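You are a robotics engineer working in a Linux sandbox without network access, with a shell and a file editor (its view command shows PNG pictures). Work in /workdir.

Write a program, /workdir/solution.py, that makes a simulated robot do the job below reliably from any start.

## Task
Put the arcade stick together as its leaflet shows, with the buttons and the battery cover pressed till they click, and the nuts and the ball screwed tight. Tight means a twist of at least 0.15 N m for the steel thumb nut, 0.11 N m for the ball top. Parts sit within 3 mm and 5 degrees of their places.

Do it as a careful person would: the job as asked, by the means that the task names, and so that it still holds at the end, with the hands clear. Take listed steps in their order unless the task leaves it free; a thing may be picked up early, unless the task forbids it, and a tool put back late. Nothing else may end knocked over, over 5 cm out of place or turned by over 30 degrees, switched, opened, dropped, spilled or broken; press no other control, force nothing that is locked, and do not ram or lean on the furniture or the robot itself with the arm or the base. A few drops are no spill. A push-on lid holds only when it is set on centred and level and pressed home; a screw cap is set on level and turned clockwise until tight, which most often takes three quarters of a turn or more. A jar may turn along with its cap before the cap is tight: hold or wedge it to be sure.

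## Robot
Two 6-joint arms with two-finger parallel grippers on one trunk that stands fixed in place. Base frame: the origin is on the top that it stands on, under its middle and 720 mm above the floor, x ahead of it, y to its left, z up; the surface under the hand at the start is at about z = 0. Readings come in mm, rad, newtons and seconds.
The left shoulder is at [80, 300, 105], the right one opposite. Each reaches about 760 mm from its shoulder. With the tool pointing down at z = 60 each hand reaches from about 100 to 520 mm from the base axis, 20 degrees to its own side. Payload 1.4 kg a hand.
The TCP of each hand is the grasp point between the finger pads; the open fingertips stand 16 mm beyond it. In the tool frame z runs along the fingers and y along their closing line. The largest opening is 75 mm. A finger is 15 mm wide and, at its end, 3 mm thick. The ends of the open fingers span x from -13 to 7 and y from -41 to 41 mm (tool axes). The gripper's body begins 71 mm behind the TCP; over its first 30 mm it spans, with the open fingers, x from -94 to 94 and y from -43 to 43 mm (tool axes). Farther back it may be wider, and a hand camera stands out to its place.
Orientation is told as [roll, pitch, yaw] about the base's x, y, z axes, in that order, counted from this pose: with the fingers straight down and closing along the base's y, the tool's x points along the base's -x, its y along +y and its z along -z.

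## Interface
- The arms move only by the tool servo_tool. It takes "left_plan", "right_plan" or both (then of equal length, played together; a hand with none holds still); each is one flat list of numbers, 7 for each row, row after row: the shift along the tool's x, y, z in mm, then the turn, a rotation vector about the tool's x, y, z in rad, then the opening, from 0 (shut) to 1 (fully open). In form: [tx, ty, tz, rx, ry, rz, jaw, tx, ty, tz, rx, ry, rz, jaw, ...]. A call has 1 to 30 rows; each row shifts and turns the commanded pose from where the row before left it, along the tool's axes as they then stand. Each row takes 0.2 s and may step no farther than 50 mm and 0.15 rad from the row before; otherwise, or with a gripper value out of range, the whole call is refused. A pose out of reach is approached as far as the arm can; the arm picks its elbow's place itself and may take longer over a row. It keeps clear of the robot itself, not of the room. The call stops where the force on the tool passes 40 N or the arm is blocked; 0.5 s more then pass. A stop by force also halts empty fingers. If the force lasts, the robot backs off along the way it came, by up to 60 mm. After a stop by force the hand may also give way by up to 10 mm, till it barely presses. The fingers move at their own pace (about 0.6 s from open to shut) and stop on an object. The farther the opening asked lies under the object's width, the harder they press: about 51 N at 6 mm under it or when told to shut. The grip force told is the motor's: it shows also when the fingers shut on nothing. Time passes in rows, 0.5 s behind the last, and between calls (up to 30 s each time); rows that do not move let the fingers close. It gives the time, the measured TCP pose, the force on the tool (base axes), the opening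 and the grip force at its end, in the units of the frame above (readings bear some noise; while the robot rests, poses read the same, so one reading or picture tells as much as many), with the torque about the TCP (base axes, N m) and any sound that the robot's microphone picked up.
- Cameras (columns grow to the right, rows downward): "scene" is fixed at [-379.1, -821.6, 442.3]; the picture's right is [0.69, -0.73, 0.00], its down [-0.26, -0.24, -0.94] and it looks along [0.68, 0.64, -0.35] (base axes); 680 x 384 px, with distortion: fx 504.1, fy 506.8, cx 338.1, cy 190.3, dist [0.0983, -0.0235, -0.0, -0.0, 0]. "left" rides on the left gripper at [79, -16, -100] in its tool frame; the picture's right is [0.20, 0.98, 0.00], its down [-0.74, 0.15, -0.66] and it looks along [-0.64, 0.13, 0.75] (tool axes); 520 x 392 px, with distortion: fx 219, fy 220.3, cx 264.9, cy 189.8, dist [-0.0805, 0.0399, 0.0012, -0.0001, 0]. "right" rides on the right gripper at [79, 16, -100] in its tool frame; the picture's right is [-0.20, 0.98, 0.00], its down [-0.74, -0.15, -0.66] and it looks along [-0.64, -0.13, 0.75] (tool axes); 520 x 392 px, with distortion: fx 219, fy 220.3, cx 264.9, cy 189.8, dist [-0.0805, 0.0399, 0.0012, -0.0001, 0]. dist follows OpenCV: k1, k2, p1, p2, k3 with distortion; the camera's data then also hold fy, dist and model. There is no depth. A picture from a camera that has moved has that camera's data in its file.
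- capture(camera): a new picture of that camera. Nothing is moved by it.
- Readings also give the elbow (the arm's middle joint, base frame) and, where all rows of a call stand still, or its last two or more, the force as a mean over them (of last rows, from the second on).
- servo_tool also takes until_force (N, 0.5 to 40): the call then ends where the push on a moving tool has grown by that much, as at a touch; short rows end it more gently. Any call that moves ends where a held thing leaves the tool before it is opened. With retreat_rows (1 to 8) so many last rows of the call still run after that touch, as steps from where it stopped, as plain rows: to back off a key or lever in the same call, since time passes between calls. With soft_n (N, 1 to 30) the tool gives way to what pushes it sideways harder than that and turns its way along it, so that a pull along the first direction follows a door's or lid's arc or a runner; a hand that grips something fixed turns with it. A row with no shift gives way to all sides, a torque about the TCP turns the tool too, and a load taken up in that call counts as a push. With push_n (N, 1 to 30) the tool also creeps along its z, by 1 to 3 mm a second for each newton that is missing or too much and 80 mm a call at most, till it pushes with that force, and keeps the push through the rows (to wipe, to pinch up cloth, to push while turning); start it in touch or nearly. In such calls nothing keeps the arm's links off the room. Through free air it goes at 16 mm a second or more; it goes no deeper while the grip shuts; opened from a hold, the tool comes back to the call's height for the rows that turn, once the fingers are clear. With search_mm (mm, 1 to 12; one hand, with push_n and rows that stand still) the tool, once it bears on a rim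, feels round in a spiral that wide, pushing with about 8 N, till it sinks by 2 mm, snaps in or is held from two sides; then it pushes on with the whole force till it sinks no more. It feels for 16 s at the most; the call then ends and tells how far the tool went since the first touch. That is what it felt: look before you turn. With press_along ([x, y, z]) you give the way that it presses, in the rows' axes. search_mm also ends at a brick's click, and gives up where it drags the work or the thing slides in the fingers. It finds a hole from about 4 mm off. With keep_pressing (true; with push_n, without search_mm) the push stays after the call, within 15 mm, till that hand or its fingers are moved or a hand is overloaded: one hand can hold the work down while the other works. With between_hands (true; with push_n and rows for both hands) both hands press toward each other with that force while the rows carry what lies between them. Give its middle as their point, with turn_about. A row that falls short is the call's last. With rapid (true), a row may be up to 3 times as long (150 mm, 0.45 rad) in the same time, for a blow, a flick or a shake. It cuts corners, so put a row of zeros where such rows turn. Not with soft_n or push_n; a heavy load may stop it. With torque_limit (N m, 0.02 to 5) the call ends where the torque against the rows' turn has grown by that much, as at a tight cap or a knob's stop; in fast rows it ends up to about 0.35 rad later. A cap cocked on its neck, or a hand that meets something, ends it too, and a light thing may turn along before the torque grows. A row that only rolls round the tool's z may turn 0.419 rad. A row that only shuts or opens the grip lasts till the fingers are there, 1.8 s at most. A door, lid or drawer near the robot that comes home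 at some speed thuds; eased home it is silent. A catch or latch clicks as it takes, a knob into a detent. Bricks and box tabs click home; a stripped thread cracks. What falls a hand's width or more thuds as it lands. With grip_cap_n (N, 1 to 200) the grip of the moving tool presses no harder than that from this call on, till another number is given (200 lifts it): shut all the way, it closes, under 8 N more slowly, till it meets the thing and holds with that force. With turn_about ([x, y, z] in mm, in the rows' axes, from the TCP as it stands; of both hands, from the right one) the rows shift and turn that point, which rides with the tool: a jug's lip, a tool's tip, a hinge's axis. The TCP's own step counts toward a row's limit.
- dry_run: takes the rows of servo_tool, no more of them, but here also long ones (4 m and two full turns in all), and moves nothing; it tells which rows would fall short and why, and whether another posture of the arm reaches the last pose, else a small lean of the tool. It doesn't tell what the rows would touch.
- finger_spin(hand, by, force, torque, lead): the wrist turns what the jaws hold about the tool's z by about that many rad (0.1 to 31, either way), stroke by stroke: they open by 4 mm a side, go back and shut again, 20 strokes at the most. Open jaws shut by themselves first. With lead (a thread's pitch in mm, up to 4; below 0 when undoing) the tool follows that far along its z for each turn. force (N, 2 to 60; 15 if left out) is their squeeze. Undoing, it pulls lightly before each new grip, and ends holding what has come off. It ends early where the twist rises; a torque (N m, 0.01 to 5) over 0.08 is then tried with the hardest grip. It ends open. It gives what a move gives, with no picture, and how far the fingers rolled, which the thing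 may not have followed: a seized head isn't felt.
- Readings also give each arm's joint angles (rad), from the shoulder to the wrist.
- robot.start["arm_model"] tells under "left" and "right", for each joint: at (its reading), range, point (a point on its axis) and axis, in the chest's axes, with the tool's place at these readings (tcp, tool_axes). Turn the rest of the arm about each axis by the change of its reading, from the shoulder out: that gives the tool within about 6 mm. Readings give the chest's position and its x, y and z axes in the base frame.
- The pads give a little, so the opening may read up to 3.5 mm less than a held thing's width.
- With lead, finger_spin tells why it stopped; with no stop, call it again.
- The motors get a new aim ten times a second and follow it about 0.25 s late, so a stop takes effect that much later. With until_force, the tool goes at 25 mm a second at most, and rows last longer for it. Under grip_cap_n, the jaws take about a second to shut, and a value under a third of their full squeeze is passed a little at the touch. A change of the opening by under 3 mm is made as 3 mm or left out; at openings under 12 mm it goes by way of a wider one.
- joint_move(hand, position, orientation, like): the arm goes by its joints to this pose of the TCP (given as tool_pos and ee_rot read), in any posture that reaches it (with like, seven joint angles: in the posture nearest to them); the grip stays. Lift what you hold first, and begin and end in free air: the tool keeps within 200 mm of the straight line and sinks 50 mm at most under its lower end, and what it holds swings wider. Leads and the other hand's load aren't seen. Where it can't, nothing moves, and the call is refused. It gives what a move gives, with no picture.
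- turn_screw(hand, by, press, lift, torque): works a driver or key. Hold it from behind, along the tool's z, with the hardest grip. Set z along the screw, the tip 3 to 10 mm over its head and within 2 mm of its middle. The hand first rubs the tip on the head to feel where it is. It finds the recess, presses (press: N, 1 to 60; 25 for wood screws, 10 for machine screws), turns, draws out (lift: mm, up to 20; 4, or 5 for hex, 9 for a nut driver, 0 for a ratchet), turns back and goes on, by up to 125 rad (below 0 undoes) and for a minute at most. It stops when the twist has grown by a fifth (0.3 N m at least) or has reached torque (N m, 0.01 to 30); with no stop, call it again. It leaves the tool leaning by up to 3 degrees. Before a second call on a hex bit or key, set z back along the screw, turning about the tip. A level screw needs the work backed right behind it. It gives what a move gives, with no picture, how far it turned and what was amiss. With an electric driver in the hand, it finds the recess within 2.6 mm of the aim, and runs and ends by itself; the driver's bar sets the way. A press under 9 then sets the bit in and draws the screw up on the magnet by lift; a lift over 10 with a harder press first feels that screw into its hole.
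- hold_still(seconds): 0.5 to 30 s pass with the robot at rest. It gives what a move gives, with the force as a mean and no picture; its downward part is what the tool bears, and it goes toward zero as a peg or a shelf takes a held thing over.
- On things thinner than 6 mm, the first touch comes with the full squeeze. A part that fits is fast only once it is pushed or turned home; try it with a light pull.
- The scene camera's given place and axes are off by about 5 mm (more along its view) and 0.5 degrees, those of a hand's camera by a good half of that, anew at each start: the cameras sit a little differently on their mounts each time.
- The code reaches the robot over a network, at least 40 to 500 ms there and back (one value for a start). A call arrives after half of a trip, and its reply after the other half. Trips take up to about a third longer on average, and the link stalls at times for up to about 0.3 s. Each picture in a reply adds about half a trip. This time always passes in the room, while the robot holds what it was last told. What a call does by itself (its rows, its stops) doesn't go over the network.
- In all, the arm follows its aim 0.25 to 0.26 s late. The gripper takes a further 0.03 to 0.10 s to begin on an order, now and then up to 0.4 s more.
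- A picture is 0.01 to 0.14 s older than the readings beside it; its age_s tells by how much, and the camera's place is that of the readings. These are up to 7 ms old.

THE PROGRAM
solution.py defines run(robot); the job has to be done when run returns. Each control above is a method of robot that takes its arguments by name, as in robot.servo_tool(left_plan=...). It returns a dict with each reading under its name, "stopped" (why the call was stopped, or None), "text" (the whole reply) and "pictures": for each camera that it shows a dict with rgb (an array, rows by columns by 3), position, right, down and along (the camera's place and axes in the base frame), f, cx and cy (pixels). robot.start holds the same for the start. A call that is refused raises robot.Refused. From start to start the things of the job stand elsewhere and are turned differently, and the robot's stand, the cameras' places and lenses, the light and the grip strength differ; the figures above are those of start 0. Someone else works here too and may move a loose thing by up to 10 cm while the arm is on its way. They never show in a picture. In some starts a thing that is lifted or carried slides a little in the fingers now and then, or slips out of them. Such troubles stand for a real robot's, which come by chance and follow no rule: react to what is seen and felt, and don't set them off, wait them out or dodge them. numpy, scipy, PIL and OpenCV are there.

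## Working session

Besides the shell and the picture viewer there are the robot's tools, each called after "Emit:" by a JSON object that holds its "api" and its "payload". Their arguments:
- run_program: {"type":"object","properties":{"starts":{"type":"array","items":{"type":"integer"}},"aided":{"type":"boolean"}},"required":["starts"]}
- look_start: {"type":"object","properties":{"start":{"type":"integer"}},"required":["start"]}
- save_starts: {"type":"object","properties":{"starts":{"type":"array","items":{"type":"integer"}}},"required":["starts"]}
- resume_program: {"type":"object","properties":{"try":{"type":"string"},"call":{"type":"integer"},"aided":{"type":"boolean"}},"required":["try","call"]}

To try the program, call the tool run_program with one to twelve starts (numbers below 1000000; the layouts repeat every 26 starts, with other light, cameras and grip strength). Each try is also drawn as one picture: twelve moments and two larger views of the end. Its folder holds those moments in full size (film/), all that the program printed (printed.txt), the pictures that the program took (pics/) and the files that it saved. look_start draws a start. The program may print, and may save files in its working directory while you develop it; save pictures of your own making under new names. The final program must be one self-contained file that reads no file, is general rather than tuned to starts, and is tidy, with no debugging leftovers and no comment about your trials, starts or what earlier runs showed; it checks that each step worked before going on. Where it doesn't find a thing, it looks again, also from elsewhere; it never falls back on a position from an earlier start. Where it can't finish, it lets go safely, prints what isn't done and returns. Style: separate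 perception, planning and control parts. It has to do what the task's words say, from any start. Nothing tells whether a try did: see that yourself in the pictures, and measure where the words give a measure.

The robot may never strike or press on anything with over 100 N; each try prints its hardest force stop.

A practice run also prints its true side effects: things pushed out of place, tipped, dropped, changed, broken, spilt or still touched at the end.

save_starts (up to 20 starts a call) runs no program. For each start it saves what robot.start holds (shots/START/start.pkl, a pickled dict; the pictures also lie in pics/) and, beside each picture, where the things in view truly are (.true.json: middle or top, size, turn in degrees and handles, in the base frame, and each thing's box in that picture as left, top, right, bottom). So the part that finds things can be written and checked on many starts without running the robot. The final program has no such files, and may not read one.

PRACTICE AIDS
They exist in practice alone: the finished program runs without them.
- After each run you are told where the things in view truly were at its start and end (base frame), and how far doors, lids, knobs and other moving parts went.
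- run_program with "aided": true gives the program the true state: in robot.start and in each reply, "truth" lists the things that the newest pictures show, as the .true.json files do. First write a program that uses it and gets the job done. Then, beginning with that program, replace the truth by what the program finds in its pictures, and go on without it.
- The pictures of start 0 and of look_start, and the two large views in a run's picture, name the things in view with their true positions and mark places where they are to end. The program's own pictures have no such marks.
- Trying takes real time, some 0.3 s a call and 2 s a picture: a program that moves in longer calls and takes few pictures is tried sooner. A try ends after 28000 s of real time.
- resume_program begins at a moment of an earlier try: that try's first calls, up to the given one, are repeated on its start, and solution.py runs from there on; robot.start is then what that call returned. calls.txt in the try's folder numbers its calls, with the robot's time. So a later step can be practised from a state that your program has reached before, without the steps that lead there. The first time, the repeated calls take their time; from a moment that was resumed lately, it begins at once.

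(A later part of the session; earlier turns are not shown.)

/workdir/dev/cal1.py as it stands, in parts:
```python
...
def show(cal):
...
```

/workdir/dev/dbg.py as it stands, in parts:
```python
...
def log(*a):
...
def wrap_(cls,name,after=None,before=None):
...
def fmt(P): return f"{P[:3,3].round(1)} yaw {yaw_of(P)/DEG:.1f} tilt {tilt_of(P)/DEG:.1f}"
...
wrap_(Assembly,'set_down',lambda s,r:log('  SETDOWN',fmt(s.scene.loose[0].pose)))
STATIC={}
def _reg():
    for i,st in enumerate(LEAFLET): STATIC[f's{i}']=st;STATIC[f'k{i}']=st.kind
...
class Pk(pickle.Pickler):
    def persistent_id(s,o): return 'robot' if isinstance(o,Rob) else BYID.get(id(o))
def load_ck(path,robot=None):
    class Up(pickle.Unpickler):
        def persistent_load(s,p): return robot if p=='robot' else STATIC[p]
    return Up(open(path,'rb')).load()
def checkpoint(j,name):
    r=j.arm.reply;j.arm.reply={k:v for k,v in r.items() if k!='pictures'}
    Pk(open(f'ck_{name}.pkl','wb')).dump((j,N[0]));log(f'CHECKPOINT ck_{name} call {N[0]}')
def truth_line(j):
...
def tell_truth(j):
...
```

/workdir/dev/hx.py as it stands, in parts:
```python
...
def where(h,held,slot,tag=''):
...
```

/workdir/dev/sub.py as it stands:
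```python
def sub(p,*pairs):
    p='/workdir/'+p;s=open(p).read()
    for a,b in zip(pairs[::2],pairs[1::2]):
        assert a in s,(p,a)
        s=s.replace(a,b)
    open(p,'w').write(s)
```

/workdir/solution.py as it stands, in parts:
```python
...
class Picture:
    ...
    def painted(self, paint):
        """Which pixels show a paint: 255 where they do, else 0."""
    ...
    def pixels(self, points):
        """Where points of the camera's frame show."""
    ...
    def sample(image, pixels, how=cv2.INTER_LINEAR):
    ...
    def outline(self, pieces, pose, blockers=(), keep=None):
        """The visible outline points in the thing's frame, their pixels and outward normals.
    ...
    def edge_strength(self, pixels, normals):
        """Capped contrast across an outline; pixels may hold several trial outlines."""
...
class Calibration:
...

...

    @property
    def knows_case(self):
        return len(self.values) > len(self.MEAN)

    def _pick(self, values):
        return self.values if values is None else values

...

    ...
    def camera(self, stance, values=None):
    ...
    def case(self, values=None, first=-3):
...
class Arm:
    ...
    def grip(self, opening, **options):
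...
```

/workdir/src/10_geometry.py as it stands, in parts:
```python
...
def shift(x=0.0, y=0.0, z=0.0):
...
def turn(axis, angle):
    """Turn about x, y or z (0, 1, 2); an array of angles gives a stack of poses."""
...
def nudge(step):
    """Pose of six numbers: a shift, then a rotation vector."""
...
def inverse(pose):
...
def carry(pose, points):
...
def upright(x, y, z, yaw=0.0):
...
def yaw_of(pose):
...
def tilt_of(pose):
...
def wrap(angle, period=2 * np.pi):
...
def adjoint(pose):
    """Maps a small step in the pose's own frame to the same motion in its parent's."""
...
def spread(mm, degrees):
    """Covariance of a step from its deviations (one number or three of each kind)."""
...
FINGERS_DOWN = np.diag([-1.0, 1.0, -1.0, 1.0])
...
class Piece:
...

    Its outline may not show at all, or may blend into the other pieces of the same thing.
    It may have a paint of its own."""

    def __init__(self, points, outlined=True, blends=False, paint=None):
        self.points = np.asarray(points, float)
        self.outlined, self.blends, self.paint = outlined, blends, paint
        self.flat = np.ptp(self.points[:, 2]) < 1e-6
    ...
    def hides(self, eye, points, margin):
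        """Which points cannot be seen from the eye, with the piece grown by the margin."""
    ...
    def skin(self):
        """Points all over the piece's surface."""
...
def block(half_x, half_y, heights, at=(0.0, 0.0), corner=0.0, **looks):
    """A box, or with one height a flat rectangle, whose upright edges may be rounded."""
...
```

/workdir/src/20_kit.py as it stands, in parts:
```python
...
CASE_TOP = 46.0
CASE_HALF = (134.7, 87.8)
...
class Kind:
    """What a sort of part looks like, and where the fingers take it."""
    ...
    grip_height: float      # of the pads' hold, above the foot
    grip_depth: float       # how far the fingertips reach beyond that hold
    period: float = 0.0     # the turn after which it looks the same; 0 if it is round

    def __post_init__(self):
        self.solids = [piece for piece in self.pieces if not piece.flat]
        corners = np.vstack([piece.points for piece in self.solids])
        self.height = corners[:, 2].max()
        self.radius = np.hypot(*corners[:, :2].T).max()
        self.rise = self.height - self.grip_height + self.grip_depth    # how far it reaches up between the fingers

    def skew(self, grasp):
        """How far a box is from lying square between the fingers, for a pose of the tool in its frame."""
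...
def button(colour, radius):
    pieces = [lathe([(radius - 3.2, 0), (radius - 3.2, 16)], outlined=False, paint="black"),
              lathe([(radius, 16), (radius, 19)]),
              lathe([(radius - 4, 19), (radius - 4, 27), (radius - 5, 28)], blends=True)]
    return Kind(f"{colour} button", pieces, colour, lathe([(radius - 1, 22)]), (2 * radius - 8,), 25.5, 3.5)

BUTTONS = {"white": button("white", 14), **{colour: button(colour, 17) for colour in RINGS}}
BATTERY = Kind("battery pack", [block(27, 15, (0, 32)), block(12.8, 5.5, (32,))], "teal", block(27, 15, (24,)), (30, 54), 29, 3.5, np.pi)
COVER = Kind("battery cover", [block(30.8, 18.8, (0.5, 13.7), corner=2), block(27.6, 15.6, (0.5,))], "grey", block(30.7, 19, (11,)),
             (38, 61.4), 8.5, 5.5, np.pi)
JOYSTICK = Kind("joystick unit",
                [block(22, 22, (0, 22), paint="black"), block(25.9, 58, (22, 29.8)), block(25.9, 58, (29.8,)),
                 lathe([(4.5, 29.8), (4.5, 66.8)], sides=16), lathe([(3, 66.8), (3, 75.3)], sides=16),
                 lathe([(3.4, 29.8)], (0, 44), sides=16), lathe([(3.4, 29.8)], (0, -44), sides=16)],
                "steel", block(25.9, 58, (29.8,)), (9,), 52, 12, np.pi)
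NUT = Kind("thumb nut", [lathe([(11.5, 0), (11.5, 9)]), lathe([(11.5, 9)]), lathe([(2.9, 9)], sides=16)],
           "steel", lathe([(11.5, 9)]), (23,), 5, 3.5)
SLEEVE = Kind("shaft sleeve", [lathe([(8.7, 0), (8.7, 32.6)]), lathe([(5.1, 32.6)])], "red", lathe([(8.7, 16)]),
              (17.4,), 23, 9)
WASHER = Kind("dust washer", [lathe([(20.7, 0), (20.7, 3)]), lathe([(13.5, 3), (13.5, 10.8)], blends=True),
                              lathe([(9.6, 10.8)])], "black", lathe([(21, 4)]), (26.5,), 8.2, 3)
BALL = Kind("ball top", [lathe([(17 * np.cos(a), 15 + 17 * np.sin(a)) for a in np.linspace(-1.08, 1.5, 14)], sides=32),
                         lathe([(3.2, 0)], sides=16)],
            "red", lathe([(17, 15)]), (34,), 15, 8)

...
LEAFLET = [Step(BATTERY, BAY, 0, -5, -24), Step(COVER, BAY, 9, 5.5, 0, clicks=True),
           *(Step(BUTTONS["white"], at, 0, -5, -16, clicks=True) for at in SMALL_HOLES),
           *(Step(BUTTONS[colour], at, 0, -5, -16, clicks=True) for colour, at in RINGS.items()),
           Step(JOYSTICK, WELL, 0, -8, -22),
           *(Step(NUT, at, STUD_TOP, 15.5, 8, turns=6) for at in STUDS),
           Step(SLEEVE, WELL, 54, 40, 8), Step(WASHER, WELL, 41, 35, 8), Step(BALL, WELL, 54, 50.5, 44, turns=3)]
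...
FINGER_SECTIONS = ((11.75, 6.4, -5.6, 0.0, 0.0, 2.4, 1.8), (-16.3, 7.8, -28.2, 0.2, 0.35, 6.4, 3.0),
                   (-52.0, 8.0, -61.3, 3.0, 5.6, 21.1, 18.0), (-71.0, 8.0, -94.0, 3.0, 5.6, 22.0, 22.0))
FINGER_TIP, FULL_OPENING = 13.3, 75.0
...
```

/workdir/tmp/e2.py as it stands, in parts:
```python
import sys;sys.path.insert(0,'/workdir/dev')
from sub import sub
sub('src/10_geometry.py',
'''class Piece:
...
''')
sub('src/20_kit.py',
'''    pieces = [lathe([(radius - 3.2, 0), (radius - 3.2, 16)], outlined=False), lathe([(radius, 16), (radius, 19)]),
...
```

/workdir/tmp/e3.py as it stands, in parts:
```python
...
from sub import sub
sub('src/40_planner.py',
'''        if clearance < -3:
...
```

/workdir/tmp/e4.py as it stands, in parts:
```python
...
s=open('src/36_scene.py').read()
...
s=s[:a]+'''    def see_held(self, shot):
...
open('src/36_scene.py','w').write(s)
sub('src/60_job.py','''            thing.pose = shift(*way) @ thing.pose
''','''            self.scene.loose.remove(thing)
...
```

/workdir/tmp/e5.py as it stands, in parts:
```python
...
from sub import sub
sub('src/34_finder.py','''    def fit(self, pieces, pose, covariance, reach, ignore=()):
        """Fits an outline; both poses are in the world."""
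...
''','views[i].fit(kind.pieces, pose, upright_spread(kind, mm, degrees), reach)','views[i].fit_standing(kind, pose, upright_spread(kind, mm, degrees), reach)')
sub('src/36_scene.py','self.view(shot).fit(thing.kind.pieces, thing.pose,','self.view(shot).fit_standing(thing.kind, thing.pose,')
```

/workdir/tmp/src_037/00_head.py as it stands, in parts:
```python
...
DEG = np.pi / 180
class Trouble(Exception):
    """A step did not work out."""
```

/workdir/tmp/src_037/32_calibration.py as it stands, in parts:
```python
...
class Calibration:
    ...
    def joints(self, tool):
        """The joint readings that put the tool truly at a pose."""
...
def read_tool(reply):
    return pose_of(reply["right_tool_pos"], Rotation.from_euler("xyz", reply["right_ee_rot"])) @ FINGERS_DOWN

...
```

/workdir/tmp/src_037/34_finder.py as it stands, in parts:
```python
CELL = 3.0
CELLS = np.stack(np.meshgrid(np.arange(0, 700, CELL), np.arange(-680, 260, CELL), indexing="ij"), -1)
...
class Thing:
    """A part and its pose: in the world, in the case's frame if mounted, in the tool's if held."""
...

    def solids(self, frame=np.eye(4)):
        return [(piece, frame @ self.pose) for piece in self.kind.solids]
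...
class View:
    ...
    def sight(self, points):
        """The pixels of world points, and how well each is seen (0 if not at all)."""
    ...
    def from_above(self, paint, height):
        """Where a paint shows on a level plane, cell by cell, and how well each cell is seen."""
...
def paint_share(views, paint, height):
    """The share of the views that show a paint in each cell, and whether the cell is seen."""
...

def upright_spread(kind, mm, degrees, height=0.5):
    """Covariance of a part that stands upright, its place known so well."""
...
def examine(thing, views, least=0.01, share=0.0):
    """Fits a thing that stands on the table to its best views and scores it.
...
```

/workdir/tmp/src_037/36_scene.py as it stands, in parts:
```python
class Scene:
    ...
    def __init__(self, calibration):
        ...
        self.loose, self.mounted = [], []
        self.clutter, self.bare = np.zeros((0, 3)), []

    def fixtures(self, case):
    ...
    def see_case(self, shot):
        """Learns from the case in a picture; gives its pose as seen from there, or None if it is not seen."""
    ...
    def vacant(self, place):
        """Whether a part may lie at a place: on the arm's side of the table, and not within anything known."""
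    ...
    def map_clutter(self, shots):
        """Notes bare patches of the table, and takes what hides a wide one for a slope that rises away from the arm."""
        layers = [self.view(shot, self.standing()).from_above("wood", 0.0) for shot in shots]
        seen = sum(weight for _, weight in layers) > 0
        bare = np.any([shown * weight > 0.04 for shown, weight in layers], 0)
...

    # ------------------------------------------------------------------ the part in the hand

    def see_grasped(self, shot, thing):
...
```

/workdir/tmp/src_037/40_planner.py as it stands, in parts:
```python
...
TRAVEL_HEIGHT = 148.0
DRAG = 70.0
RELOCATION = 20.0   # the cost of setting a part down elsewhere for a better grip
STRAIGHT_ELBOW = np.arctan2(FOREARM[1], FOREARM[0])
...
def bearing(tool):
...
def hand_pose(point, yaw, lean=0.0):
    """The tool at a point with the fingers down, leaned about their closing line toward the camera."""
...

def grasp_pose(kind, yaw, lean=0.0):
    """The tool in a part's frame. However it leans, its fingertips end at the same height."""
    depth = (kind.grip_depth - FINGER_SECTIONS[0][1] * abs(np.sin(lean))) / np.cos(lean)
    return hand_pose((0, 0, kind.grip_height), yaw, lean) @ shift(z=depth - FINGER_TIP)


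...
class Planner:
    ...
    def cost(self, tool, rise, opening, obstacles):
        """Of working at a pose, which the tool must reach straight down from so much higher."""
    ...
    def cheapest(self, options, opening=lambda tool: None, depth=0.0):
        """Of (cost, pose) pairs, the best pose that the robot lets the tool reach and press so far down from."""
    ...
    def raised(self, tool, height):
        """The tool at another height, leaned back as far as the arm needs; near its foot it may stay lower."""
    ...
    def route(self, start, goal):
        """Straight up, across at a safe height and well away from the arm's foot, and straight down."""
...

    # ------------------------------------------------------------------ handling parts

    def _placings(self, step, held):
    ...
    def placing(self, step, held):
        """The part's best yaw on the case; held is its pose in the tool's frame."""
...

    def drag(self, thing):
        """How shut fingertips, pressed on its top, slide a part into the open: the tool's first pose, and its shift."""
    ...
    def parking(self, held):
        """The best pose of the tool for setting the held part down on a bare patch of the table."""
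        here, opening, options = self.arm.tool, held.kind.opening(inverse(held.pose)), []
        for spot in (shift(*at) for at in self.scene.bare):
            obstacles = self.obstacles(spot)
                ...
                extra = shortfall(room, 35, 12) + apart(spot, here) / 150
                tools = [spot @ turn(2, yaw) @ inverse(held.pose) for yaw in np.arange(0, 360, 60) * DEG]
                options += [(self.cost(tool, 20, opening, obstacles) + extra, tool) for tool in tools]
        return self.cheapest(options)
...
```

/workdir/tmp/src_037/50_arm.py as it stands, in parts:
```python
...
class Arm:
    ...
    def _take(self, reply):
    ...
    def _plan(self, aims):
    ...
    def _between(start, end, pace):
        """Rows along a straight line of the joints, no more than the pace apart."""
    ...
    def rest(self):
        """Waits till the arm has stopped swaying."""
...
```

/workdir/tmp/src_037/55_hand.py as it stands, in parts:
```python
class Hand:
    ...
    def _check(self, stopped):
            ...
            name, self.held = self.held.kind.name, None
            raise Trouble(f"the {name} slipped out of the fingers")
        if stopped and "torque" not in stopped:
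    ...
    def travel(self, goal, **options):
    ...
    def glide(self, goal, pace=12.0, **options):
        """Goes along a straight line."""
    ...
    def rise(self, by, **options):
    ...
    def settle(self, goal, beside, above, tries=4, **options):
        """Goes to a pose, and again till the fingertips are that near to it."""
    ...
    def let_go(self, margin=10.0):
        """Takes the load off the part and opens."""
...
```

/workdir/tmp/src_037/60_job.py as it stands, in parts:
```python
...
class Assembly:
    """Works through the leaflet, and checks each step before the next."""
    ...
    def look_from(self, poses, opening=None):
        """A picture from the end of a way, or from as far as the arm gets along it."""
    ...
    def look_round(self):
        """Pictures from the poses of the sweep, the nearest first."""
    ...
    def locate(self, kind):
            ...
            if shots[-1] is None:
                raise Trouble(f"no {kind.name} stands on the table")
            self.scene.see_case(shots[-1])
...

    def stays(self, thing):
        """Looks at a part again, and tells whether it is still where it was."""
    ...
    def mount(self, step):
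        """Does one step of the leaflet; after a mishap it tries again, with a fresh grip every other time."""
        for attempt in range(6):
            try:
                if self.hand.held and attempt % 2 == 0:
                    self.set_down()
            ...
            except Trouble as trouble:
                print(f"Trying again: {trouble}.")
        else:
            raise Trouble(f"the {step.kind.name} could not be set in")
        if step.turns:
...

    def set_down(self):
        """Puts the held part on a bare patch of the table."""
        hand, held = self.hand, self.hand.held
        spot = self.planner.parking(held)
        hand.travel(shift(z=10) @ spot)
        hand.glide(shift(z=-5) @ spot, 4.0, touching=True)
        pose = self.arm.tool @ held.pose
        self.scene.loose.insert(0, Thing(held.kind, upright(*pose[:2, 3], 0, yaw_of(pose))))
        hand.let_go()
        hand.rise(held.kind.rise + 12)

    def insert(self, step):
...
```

```bash
cd /workdir
cat > src/35_fallen.py <<'E'


class Sighting:
    """Finds the pose of a part that may lie any way up, from several views of it."""
    SHIFTS = np.array([(x, y, 0.0) for x, y in product(range(-28, 29, 2), repeat=2) if np.hypot(x, y) < 29])
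    VIEW_NOISE = spread(0.5, 0.5)

    def __init__(self, kind, views):
        self.kind, self.views = kind, views
        self.skin = np.vstack([piece.skin for piece in kind.solids])
        self.dark = np.concatenate([np.full(len(piece.skin), piece.dark) for piece in kind.solids])
        self.paints = [cv2.merge([cv2.GaussianBlur(view.picture.painted(paint) / np.float32(255), (0, 0), 1.5)
                                  for paint in (kind.paint, "black")]) for view in views]

    def _lying(self, place):
        """The part every way up, with its lowest point on the floor of a place."""
        for tilt, spin in product(np.arange(0, 181, 15) * DEG, (0, np.pi / 2) if self.kind.period else (0,)):
            count = 24 if self.kind.period else int(1.5 + 23 * np.sin(tilt))
            pose = self.kind.resting(turn(1, tilt) @ turn(2, spin))
            yield from place @ turn(2, np.arange(count) * 2 * np.pi / count) @ pose

    def _likeness(self, pose, shifts):
        """How well paints and edges speak for a pose, at each of some shifts."""
        def shifted(points):
            return view.picture.pixels(carry(view.back @ pose, points) + (shifts @ view.camera[:3, :3])[:, None])
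        total = np.zeros(len(shifts))
        for view, paints in zip(self.views, self.paints):
            eye = carry(inverse(pose), view.camera[:3, 3])
            turned_away = np.any([piece.hides(eye, self.skin, -0.15) for piece in self.kind.solids], 0)
            shown = np.flatnonzero(~turned_away & (view.sight(carry(pose, self.skin))[1] > 0))
            rim, _, normals = view.picture.outline(self.kind.pieces, view.back @ pose, view.blockers)
            if len(shown) and len(rim):
                some, few = shown[::1 + len(shown) // 40], slice(None, None, 1 + len(rim) // 40)
                own, black = cv2.split(view.picture.sample(paints, shifted(self.skin[some])))
                total += len(shown) * (np.where(self.dark[some], black, own).mean(1) - 0.5)
                total += len(rim) * (view.picture.edge_strength(shifted(rim[few]), normals[few]) - 0.3)
        return total

    def _refined(self, pose):
        """The part laid on the edges of all views, and the weight of what speaks for it; upright counts more."""
        to_foot = adjoint(shift(z=self.kind.height / 2))
        covariance = to_foot @ spread(1.5, 5.0) @ to_foot.T
        for view in self.views * 2:
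            covariance = covariance + self.VIEW_NOISE
            fit = view.fit(self.kind.pieces, pose, covariance, 3.0)
            pose, covariance = fit.pose, np.linalg.inv(np.linalg.inv(covariance) + fit.information)
        fits = [view.fit(self.kind.pieces, pose, 2 * self.VIEW_NOISE, 2.0) for view in self.views]
        seen = sum(fit.seen for fit in fits)
        thing = Thing(self.kind, pose, sum(fit.seen * fit.support for fit in fits) / (seen + 5))
        weight = seen * (thing.score - 0.6) + 0.3 * self._likeness(pose, np.zeros((1, 3)))[0]
        return weight * (1.25 if thing.stands else 1.0), thing

    def near(self, place):
        """The part as it most likely lies near a place."""
        scored = sorted(((self._likeness(pose, self.SHIFTS), pose) for pose in self._lying(place)),
                        key=lambda pair: -pair[0].max())
        guesses = [shift(*self.SHIFTS[scores.argmax()]) @ pose for scores, pose in scored]
        standing = next(pose for pose in guesses if tilt_of(pose) < DEG)
        return max(map(self._refined, guesses[:20] + [standing]), key=lambda pair: pair[0])[1]
E
python - <<'E'
import sys;sys.path.insert(0,'/workdir/dev')
from sub import sub
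sub('src/00_head.py','''    """A step did not work out."""
''','''    """A step did not work out."""


class Lost(Trouble):
    """A part is neither in the hand nor standing on the table."""
''')
sub('src/10_geometry.py','''    It may have a paint of its own."""

    def __init__(self, points, outlined=True, blends=False, paint=None):
        self.points = np.asarray(points, float)
        self.outlined, self.blends, self.paint = outlined, blends, paint''','''    It has that thing's paint, unless it is dark."""

    def __init__(self, points, outlined=True, blends=False, dark=False):
        self.points = np.asarray(points, float)
        self.outlined, self.blends, self.dark = outlined, blends, dark''')
sub('src/20_kit.py','outlined=False, paint="black")','outlined=False, dark=True)','(0, 22), paint="black")','(0, 22), dark=True)',
'''    grip_depth: float       # how far the fingertips reach beyond that hold
''','''    grip_depth: float       # how far the fingertips reach beyond that hold
    waist: float            # the height at which it is taken when it has fallen over
''',
'''        corners = np.vstack([piece.points for piece in self.solids])
        self.height = corners[:, 2].max()
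        self.radius = np.hypot(*corners[:, :2].T).max()
''','''        self.corners = np.vstack([piece.points for piece in self.solids])
        self.height = self.corners[:, 2].max()
        self.radius = np.hypot(*self.corners[:, :2].T).max()
''',
'''    def skew(self, grasp):''','''    def resting(self, turned):
        """Its pose when so turned, with its middle over the origin and its lowest point level with that."""
        pose = turned @ shift(z=-self.height / 2)
        return shift(z=-carry(pose, self.corners)[:, 2].min()) @ pose

    def skew(self, grasp):''',
'(2 * radius - 8,), 25.5, 3.5)','(2 * radius - 8,), 25.5, 3.5, 17)',
'''BATTERY = Kind("battery pack", [block(27, 15, (0, 32)), block(12.8, 5.5, (32,))], "teal", block(27, 15, (24,)), (30, 54), 29, 3.5, np.pi)
COVER = Kind("battery cover", [block(30.8, 18.8, (0.5, 13.7), corner=2), block(27.6, 15.6, (0.5,))], "grey", block(30.7, 19, (11,)),
             (38, 61.4), 8.5, 5.5, np.pi)''','''BATTERY = Kind("battery pack", [block(27, 15, (0, 32)), block(12.8, 5.5, (32,))],
               "teal", block(27, 15, (24,)), (30, 54), 29, 3.5, 18, np.pi)
COVER = Kind("battery cover", [block(30.8, 18.8, (0.5, 13.7), corner=2), block(27.6, 15.6, (0.5,))],
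             "grey", block(30.7, 19, (11,)), (38, 61.4), 8.5, 5.5, 7, np.pi)''',
'(9,), 52, 12, np.pi)','(9,), 52, 12, 52, np.pi)','(23,), 5, 3.5)','(23,), 5, 3.5, 4.5)','(17.4,), 23, 9)','(17.4,), 23, 9, 19)',
'(26.5,), 8.2, 3)','(26.5,), 8.2, 3, 3)','(34,), 15, 8)','(34,), 15, 8, 15)')
sub('src/34_finder.py','''    def solids(self, frame=np.eye(4)):''','''    @property
    def stands(self):
        return tilt_of(self.pose) < 15 * DEG

    def solids(self, frame=np.eye(4)):''',
'''def upright_spread(''','''def new_patches(kind, views, earlier, floor):
    """Patches of the kind's paint on a level floor that the earlier views do not show."""
    (share, _), (before, _) = (paint_share(some, kind.paint, floor + 2) for some in (views, earlier))
    share = np.maximum(share - cv2.dilate(before, np.ones((3, 3))), 0)
    glow = cv2.GaussianBlur(share, (0, 0), 9 / CELL) - cv2.GaussianBlur(share, (0, 0), 36 / CELL)
    peaks = np.argwhere((glow == cv2.dilate(glow, np.ones((15, 15)))) & (glow > 0.04))
    return [Thing(kind, shift(*CELLS[i, j], floor), glow[i, j]) for i, j in peaks]


def upright_spread(''')
sub('src/36_scene.py','''        self.clutter, self.bare = np.zeros((0, 3)), []
''','''        self.clutter, self.bare, self.first_views = np.zeros((0, 3)), [], []
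''',
'''        layers = [self.view(shot, self.standing()).from_above("wood", 0.0) for shot in shots]
''','''        self.first_views = [self.view(shot, self.standing()) for shot in shots]
        layers = [view.from_above("wood", 0.0) for view in self.first_views]
''',
'''    # ------------------------------------------------------------------ the part in the hand
''','''    # ------------------------------------------------------------------ a part that has fallen

    def traces(self, kind, shots):
        """Places on the table and on the case where such a part may have come to lie; the clearest first."""
        views, to_case = [self.view(shot, self.standing()) for shot in shots], inverse(self.calibration.case())
        found = [patch for floor in (0.0, CASE_TOP) for patch in new_patches(kind, views, self.first_views, floor)
                 if self.vacant(patch) and (np.abs((to_case @ patch.pose)[:2, 3]) < CASE_HALF).all() == (floor > 0)]
        return [patch.pose for patch in sorted(found, key=lambda patch: -patch.score)]

    def see_fallen(self, kind, shots, place):
        """The part as it lies near a place, or None if it is not there."""
        views = [self.view(shot, self.standing()) for shot in shots]
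        thing = Sighting(kind, views).near(place)
        if thing.stands:
            middle = carry(thing.pose, [0, 0, kind.height / 2])
            thing = examine(Thing(kind, upright(*middle[:2], place[2, 3], yaw_of(thing.pose))), views)
        return thing if thing and thing.score > self.GOOD_FIT else None

    # ------------------------------------------------------------------ the part in the hand
''')
sub('src/40_planner.py','''DRAG = 70.0
''','''MOST_LEAN = 40 * DEG
DRAG = 70.0
''',
'''def grasp_pose(kind, yaw, lean=0.0):
    """The tool in a part's frame. However it leans, its fingertips end at the same height."""
    depth = (kind.grip_depth - FINGER_SECTIONS[0][1] * abs(np.sin(lean))) / np.cos(lean)
    return hand_pose((0, 0, kind.grip_height), yaw, lean) @ shift(z=depth - FINGER_TIP)
''','''def pinch_pose(point, depth, yaw, lean):
    """The tool with its pads on a point. However it leans, its fingertips end so far under that."""
    beyond = (depth - FINGER_SECTIONS[0][1] * abs(np.sin(lean))) / np.cos(lean)
    return hand_pose(point, yaw, lean) @ shift(z=beyond - FINGER_TIP)


def grasp_pose(kind, yaw, lean=0.0):
    """The tool in a standing part's frame."""
    return pinch_pose((0, 0, kind.grip_height), kind.grip_depth, yaw, lean)


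def poised(held):
    """The tool with its part resting at the origin, as nearly upright as the hand can lean."""
    grasp, lean = inverse(held.pose), np.arctan2(held.pose[0, 2], -held.pose[2, 2])
    excess = lean - np.clip(lean, -MOST_LEAN, MOST_LEAN)
    return held.kind.resting(nudge(np.r_[0, 0, 0, -excess * grasp[:3, 1]])) @ grasp
''',
'''    # ------------------------------------------------------------------ handling parts
''','''    def views_of(self, place):
        """Up to four poses from which the camera looks at a place from different sides."""
        poses = [self.raised(upright(*place[:2, 3], TRAVEL_HEIGHT, bearing(place) + roll) @ shift(-30) @ FINGERS_DOWN,
                             TRAVEL_HEIGHT) for roll in np.arange(-105, 106, 35) * DEG]
        poses = [pose for pose in poses if self.cost(pose, 0, 0, self.obstacles(pose)) < 15]
        return poses[::1 + len(poses) // 6][:4]

    # ------------------------------------------------------------------ handling parts
''',
'''    def drag(self, thing):''','''    def waist_grasp(self, thing):
        """The tool's pose and opening to take a fallen part square to its sides, as nearly from its top as can be."""
        def opening(tool):
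            return min(np.ptp(corners @ tool[:3, 1]) + 14, FULL_OPENING)
        kind, obstacles, options = thing.kind, self.obstacles(thing.pose), []
        corners, waist = carry(thing.pose, kind.corners), carry(thing.pose, [0, 0, kind.waist])
        depth = min(9.0, waist[2] - corners[:, 2].min() - 2.5)
        for yaw, lean in product(np.arange(0, 360, 5) * DEG, np.linspace(-MOST_LEAN, MOST_LEAN, 9)):
            tool = pinch_pose(waist, depth, yaw, lean)
            grasp = inverse(thing.pose) @ tool
            askew = max(abs(grasp[2, 1]), np.abs(grasp[:2, 1]).min() if len(kind.grip_widths) > 1 else 0.0)
            if askew < 0.25:
                off_top = tilt_of(grasp @ FINGERS_DOWN)
                options.append((self.cost(tool, 45, opening(tool), obstacles) + 40 * askew + off_top / (4 * DEG), tool))
        tool = self.cheapest(options, opening)
        return tool, opening(tool)

    def drag(self, thing):''',
'''        here, opening, options = self.arm.tool, held.kind.opening(inverse(held.pose)), []
''','''        here, pose, options = self.arm.tool, poised(held), []
''',
'''                tools = [spot @ turn(2, yaw) @ inverse(held.pose) for yaw in np.arange(0, 360, 60) * DEG]
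                options += [(self.cost(tool, 20, opening, obstacles) + extra, tool) for tool in tools]''',
'''                tools = spot @ turn(2, np.arange(0, 360, 60) * DEG) @ pose
                options += [(self.cost(tool, 20, self.arm.width + 14, obstacles) + extra, tool) for tool in tools]''')
sub('src/55_hand.py','''raise Trouble(f"the {name} slipped''','''raise Lost(f"the {name} slipped''')
sub('src/60_job.py','''raise Trouble(f"no {kind.name} stands''','''raise Lost(f"no {kind.name} stands''',
'''    def stays(self, thing):''','''    def look_closely(self, kind, place):
        """A part that lies any way up near a place, or None."""
        shots = [self.look_from(self.planner.route(self.arm.tool, pose), 0) for pose in self.planner.views_of(place)]
        return self.scene.see_fallen(kind, shots, place) if len(shots) > 1 else None

    def track_down(self, kind):
        """Searches the table and the case's top for a part that has fallen."""
        shots = list(self.look_round())
        for shot in shots:
            self.scene.see_case(shot)
        for place in self.scene.traces(kind, shots)[:5]:
            if thing := self.look_closely(kind, place):
                return thing
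        raise Trouble(f"the {kind.name} is not in sight")

    def stays(self, thing):''',
'''        for attempt in range(6):
            try:
                if self.hand.held and attempt % 2 == 0:''','''        lost = False
        for attempt in range(6):
            try:
                if lost:
                    self.recover(step.kind)
                if self.hand.held and attempt % 2 == 0:''',
'''                print(f"Trying again: {trouble}.")
''','''                print(f"Trying again: {trouble}.")
                lost = isinstance(trouble, Lost)
''',
'''    def set_down(self):
        """Puts the held part on a bare patch of the table."""
        hand, held = self.hand, self.hand.held
        spot = self.planner.parking(held)
        hand.travel(shift(z=10) @ spot)
        hand.glide(shift(z=-5) @ spot, 4.0, touching=True)
        pose = self.arm.tool @ held.pose
        self.scene.loose.insert(0, Thing(held.kind, upright(*pose[:2, 3], 0, yaw_of(pose))))
        hand.let_go()
        hand.rise(held.kind.rise + 12)
''','''    def put_away(self):
        """Lets the held part go on a bare patch of the table; gives its pose there if it stands."""
        hand, held = self.hand, self.hand.held
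        spot = self.planner.parking(held)
        hand.travel(shift(z=10) @ spot)
        hand.glide(shift(z=-5) @ spot, 4.0, touching=True)
        pose = self.arm.tool @ held.pose
        hand.let_go(14.0)
        hand.rise(held.kind.rise + 12)
        return upright(*carry(pose, [0, 0, held.kind.height / 2])[:2], 0, yaw_of(pose))

    def set_down(self):
        self.scene.loose.insert(0, Thing(self.hand.held.kind, self.put_away()))

    def recover(self, kind):
        """Finds a part that has fallen, and turns it over in steps till it stands."""
        hand, thing = self.hand, self.track_down(kind)
        for _ in range(6):
            if thing.stands:
                self.scene.loose.insert(0, thing)
                return
            tool, opening = self.planner.waist_grasp(thing)
            hand.travel(shift(z=45) @ tool, opening=opening)
            hand.settle(shift(z=30) @ tool, 1.8, 2.5)
            hand.settle(tool, 1.5, 1.5, 3)
            self.arm.grip(0, grip_cap_n=hand.SQUEEZE)
            hand.held = Thing(kind, inverse(self.arm.tool) @ thing.pose)
            hand.rise(15)
            thing = self.look_closely(kind, self.put_away()) or self.track_down(kind)
        raise Trouble(f"the {kind.name} could not be stood up")
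''')
E
cd dev && OMP_NUM_THREADS=1 python - <<'E'
from lib import *
for kind in (BUTTONS['red'],BATTERY):
  for rel in (-140,-78,-40,-20,0,20,40,78,140):
    g=hand_pose((0,0,17),0.3,rel*DEG);h=Thing(kind,inverse(g));T=poised(h);P=T@h.pose
    print(rel,round(tilt_of(T@FINGERS_DOWN)/DEG),round(tilt_of(P)/DEG),carry(P,kind.corners)[:,2].min().round(2),P[:3,3].round(1))
E
```

```text
-140 40 100 0.0 [13.2  4.1 20. ]
-78 40 38 0.0 [8.2 2.5 8.5]
-40 40 0 -0.0 [0. 0. 0.]
-20 20 0 -0.0 [0. 0. 0.]
0 0 0 0.0 [0. 0. 0.]
20 20 0 -0.0 [-0. -0.  0.]
40 40 0 -0.0 [-0. -0.  0.]
78 40 38 0.0 [-8.2 -2.5  8.5]
140 40 100 0.0 [-13.2  -4.1  20. ]
-140 40 100 0.0 [15.1  4.7 35.3]
-78 40 38 0.0 [ 9.4  2.9 18.6]
-40 40 0 -0.0 [0. 0. 0.]
-20 20 0 -0.0 [0. 0. 0.]
0 0 0 0.0 [0. 0. 0.]
20 20 0 -0.0 [-0. -0.  0.]
40 40 0 -0.0 [-0. -0.  0.]
78 40 38 0.0 [-9.4 -2.9 18.6]
140 40 100 0.0 [-15.1  -4.7  35.3]
```

```bash
cd /workdir && cat > dev/drop.py <<'E'
"""practice only: lets parts fall in mid-carry, to try the recovery"""
from dbg import *
import dbg
def let_fall(j,step,rng):
    hand,arm=j.hand,j.arm
    yaw=j.planner.placing(step,hand.held.pose);goal=j.calibration.case()@upright(*step.place,step.entry+20,yaw)@inverse(hand.held.pose)
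    W=[j.calibration.joints(p) for p in j.planner.route(arm.tool,j.planner.raised(goal,max(TRAVEL_HEIGHT,goal[2,3])))]
    aims=[arm.aim]
    for w in W: aims+=arm._between(aims[-1],w+arm.bias,40.)
    aims=aims[1:31];k=int(rng.integers(min(4,len(aims)-1),len(aims)));aims=aims[:k+2]
    P=np.array(arm._plan(aims)).reshape(-1,7);P[k:,6]=min(1,(arm.width+8)/75)
    arm._take(arm.robot.servo_tool(right_plan=P.ravel().tolist()));arm.aim=aims[-1];arm.opening=P[-1,6]*75
    if arm.reply['stopped']: arm.aim,arm.bias=arm.joints.copy(),np.zeros(6)
    hand.held=None;log('  DROPPED row',k,'of',len(aims),fmt(arm.tool));arm.grip(0);arm.rest()
def go(robot,p=0.6,last=15,only=None):
    rng=np.random.default_rng(int(abs(robot.start['right_tool_pos'][0])*1000));todo={i for i in range(16) if rng.random()<p} if only is None else set(only)
    ins=Assembly.insert;dbg.LAST[0]=last
    def insert(s,st):
        i=LEAFLET.index(st)
        if i in todo:
            todo.remove(i);let_fall(s,st,rng);raise Lost(f'practice: {i} {st.kind.name} slipped')
        return ins(s,st)
    Assembly.insert=insert
    dbg.go(robot)
E
python - <<'E'
import sys;sys.path.insert(0,'/workdir/dev')
from sub import sub
sub('/workdir/dev/dbg.py','STATIC={}\n','''wrap_(Scene,'traces',lambda s,r,*a:log('  FALL traces',[p[:3,3].round().astype(int).tolist() for p in r[:8]],len(r)))
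def fmtf(t): return t and f"{carry(t.pose,[0,0,t.kind.height/2]).round(1)} tilt {tilt_of(t.pose)/DEG:.0f} s {t.score:.2f}"
wrap_(Sighting,'near',lambda s,r,p:log('  FALL near',p[:3,3].round(),'views',len(s.views),'->',fmtf(r),'#%d'%N[0]))
wrap_(Scene,'see_fallen',lambda s,r,*a:log('  FALL seen',fmtf(r)))
wrap_(Planner,'waist_grasp',lambda s,r,t:log('  FALL waist lean %.0f rel %.0f roll %.0f open %.0f'%(tilt_of(r[0]@FINGERS_DOWN)/DEG,tilt_of(inverse(t.pose)@r[0]@FINGERS_DOWN)/DEG,wrap(yaw_of(r[0]@FINGERS_DOWN)-bearing(r[0]))/DEG,r[1])))
def a_put(s,r): log('  FALL put',fmt(r));tell_truth(s)
wrap_(Assembly,'put_away',a_put)
RC=[0]
def b_rec(s,k): RC[0]+=1;checkpoint(s,f'r{RC[0]}')
wrap_(Assembly,'recover',lambda s,r,k:log('  FALL RECOVERED',k.name),b_rec)
STATIC={}
''',
'''    def persistent_id(s,o): return 'robot' if isinstance(o,Rob) else BYID.get(id(o))''',
'''    def persistent_id(s,o): return 'robot' if isinstance(o,Rob) else ('fv' if o and isinstance(o,list) and isinstance(o[0],View) and s.slim else BYID.get(id(o))) if not isinstance(o,np.ndarray) else None''',
'''        def persistent_load(s,p): return robot if p=='robot' else STATIC[p]''','''        def persistent_load(s,p): return robot if p=='robot' else load_ck(os.path.dirname(path)+'/first_views.pkl') if p=='fv' else STATIC[p]''',
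'''    Pk(open(f'ck_{name}.pkl','wb')).dump((j,N[0]))''','''    if not os.path.exists('first_views.pkl'):
        import copy;V=[copy.copy(v) for v in j.scene.first_views]
        for v in V: v._plane=None,None,None
        p=Pk(open('first_views.pkl','wb'));p.slim=False;p.dump(V);del p
    p=Pk(open(f'ck_{name}.pkl','wb'));p.slim=True;p.dump((j,N[0]));del p''')
E
cat > solution.py <<'E'
import sys
sys.path.insert(0,'/workdir/dev')
import drop
def run(robot): drop.go(robot,1.0,5)
E
cat > dev/fl.py <<'E'
import sys,glob,re
for f in sorted(glob.glob(f'/workdir/runs/{sys.argv[1]}*/debug.txt')):
    print('#####',f.split('/')[-2]);skip=False;kind=''
    for l in open(f):
        l=l.rstrip()
        if l.startswith('==='): head=l;kind=l
        if 'TRUTH' in l:
            T=[t for t in eval(l[l.index('['):]) if 'case' not in t[0] and (t[0].split()[0] in kind or 'nut' in t[0]) and ('cover' in t[0])==('cover' in kind)]
            if T and not skip: print('    truth',*[(t[1],t[4]) for t in T])
            skip=bool(T) and 'scene' in l
        elif re.search('FALL|TROUBLE|GAVEUP|Error|Traceback|ck_r',l): print(l[:170])
E
df -h /workdir | tail -1
```

```text
/dev/vda        252G  5.0G   77G   7% /Traceback (most recent call last):
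  File "<stdin>", line 3, in <module>
  File "/workdir/dev/sub.py", line 2, in sub
    p='/workdir/'+p;s=open(p).read()
                      ~~~~^^^
FileNotFoundError: [Errno 2] No such file or directory: '/workdir//workdir/dev/dbg.py'
```

Emit:
{"api": "run_program", "payload": {"starts": [15,17], "aided": true}}

```text
start 15: the program ran to its end; ended at 2382 s after 1295 calls; force stops 0; side effects: none; picture: runs/040_start15/film.png
truly, at the start (base frame, mm): arcade stick case middle [252.0, -203.0, 32.0], turned -98.0 degrees; joystick unit middle [417.0, -277.0, 38.0], turned 6.0 degrees; shaft sleeve middle [202.0, -15.0, 17.0], turned -100.0 degrees; dust washer middle [260.0, 1.0, 6.0], turned -99.0 degrees; battery pack middle [138.0, -481.0, 17.0], turned -115.0 degrees; battery cover middle [226.0, -399.0, 7.0], turned -101.0 degrees; white arcade button middle [320.0, -528.0, 14.0], turned -91.0 degrees; red arcade button middle [292.0, -394.0, 14.0], turned -113.0 degrees; yellow arcade button middle [361.0, -465.0, 14.0], turned -94.0 degrees; green arcade button middle [355.0, -390.0, 14.0], turned -101.0 degrees; blue arcade button middle [244.0, -477.0, 14.0], turned -67.0 degrees; orange arcade button middle [429.0, -382.0, 14.0], turned -88.0 degrees; purple arcade button middle [466.0, -471.0, 14.0], turned -78.0 degrees; steel thumb nut middle [276.0, 71.0, 5.0], turned -93.0 degrees; steel thumb nut middle [225.0, 71.0, 5.0], turned -79.0 degrees; ball top middle [430.0, -56.0, 16.0], turned -77.0 degrees
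truly, at the end (base frame, mm): arcade stick case middle [252.0, -203.0, 32.0], turned -98.0 degrees; joystick unit middle [417.0, -277.0, 38.0], turned 6.0 degrees; shaft sleeve middle [202.0, -15.0, 17.0], turned -100.0 degrees; dust washer middle [260.0, 1.0, 6.0], turned -99.0 degrees; battery cover middle [312.0, -197.0, 53.0], turned -97.0 degrees; white arcade button middle [306.0, -272.0, 45.0], turned -39.0 degrees; white arcade button middle [300.0, -316.0, 45.0], turned 127.0 degrees; red arcade button middle [338.0, -418.0, 14.0], turned -123.0 degrees; yellow arcade button middle [474.0, -270.0, 17.0], turned -140.0 degrees; green arcade button middle [246.0, -303.0, 44.0], turned -125.0 degrees; blue arcade button middle [210.0, -605.0, 14.0], turned -14.0 degrees; orange arcade button middle [429.0, -382.0, 14.0], turned -88.0 degrees; purple arcade button middle [469.0, -479.0, 14.0], turned -77.0 degrees; steel thumb nut middle [276.0, 71.0, 5.0], turned -93.0 degrees; steel thumb nut middle [225.0, 71.0, 5.0], turned -79.0 degrees; ball top middle [430.0, -56.0, 16.0], turned -77.0 degrees
Trying again: practice: 0 battery pack slipped.
Trying again: practice: 1 battery cover slipped.
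Trying again: practice: 2 white button slipped.
Trying again: the white button is not in sight.
Trying again: no white button stands on the table.
Trying again: practice: 3 white button slipped.
Trying again: practice: 4 green button slipped.
Trying again: the green button is not in sight.
Trying again: no green button stands on the table.
Trying again: the green button is not in sight.
Trying again: no green button stands on the table.
Trying again: the green button is not in sight.
GAVEUP the green button could not be set in
Trying again: practice: 5 yellow button slipped.
Trying again: the yellow button is not in sight.
Trying again: no yellow button stands on the table.
Trying again: the yellow button is not in sight.
Trying again: no yellow button stands on the table.
Trying again: the yellow button is not in sight.
GAVEUP the yellow button could not be set in
The arcade stick is put together.
clock 2382.0 calls 1295

start 17: the program ran to its end; ended at 1143 s after 827 calls; force stops 0; side effects: none; picture: runs/040_start17/film.png
truly, at the start (base frame, mm): arcade stick case middle [261.0, -202.0, 32.0], turned -94.0 degrees; joystick unit middle [434.0, -184.0, 38.0], turned 3.0 degrees; shaft sleeve middle [204.0, -22.0, 17.0], turned -62.0 degrees; dust washer middle [111.0, -40.0, 6.0], turned -93.0 degrees; battery cover middle [200.0, -413.0, 7.0], turned -111.0 degrees; white arcade button middle [307.0, -517.0, 14.0], turned -116.0 degrees; white arcade button middle [406.0, -534.0, 14.0], turned -104.0 degrees; red arcade button middle [282.0, -392.0, 14.0], turned -119.0 degrees; yellow arcade button middle [342.0, -450.0, 14.0], turned -92.0 degrees; green arcade button middle [359.0, -381.0, 14.0], turned -76.0 degrees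; blue arcade button middle [228.0, -495.0, 14.0], turned -110.0 degrees; orange arcade button middle [416.0, -376.0, 14.0], turned -85.0 degrees; purple arcade button middle [401.0, -456.0, 14.0], turned -86.0 degrees; steel thumb nut middle [399.0, -87.0, 5.0], turned -69.0 degrees; steel thumb nut middle [275.0, 91.0, 5.0], turned -89.0 degrees; ball top middle [412.0, 8.0, 16.0], turned -70.0 degrees
truly, at the end (base frame, mm): arcade stick case middle [261.0, -201.0, 32.0], turned -94.0 degrees; joystick unit middle [434.0, -184.0, 38.0], turned 3.0 degrees; shaft sleeve middle [204.0, -22.0, 17.0], turned -62.0 degrees; dust washer middle [111.0, -40.0, 6.0], turned -93.0 degrees; battery cover middle [321.0, -192.0, 53.0], turned -94.0 degrees; white arcade button middle [353.0, -648.0, 14.0], turned 163.0 degrees; white arcade button middle [320.0, -268.0, 45.0], turned -108.0 degrees; red arcade button middle [282.0, -392.0, 14.0], turned -119.0 degrees; yellow arcade button middle [268.0, -254.0, 45.0], turned -79.0 degrees; green arcade button middle [262.0, -302.0, 45.0], turned 143.0 degrees; blue arcade button middle [228.0, -495.0, 14.0], turned -110.0 degrees; orange arcade button middle [423.0, -372.0, 14.0], turned -69.0 degrees; purple arcade button middle [394.0, -464.0, 14.0], turned -94.0 degrees; steel thumb nut middle [399.0, -87.0, 5.0], turned -69.0 degrees; steel thumb nut middle [275.0, 91.0, 5.0], turned -89.0 degrees; ball top middle [412.0, 8.0, 16.0], turned -70.0 degrees
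Trying again: practice: 0 battery pack slipped.
Trying again: practice: 1 battery cover slipped.
Trying again: practice: 2 white button slipped.
Trying again: the white button is not in sight.
Trying again: no white button stands on the table.
Trying again: the white button is not in sight.
Trying again: no white button stands on the table.
Trying again: the white button is not in sight.
Trying again: no white button stands on the table.
Trying again: the white button is not in sight.
GAVEUP the white button could not be set in
Trying again: practice: 4 green button slipped.
Trying again: practice: 5 yellow button slipped.
The arcade stick is put together.
clock 1142.8 calls 827
```

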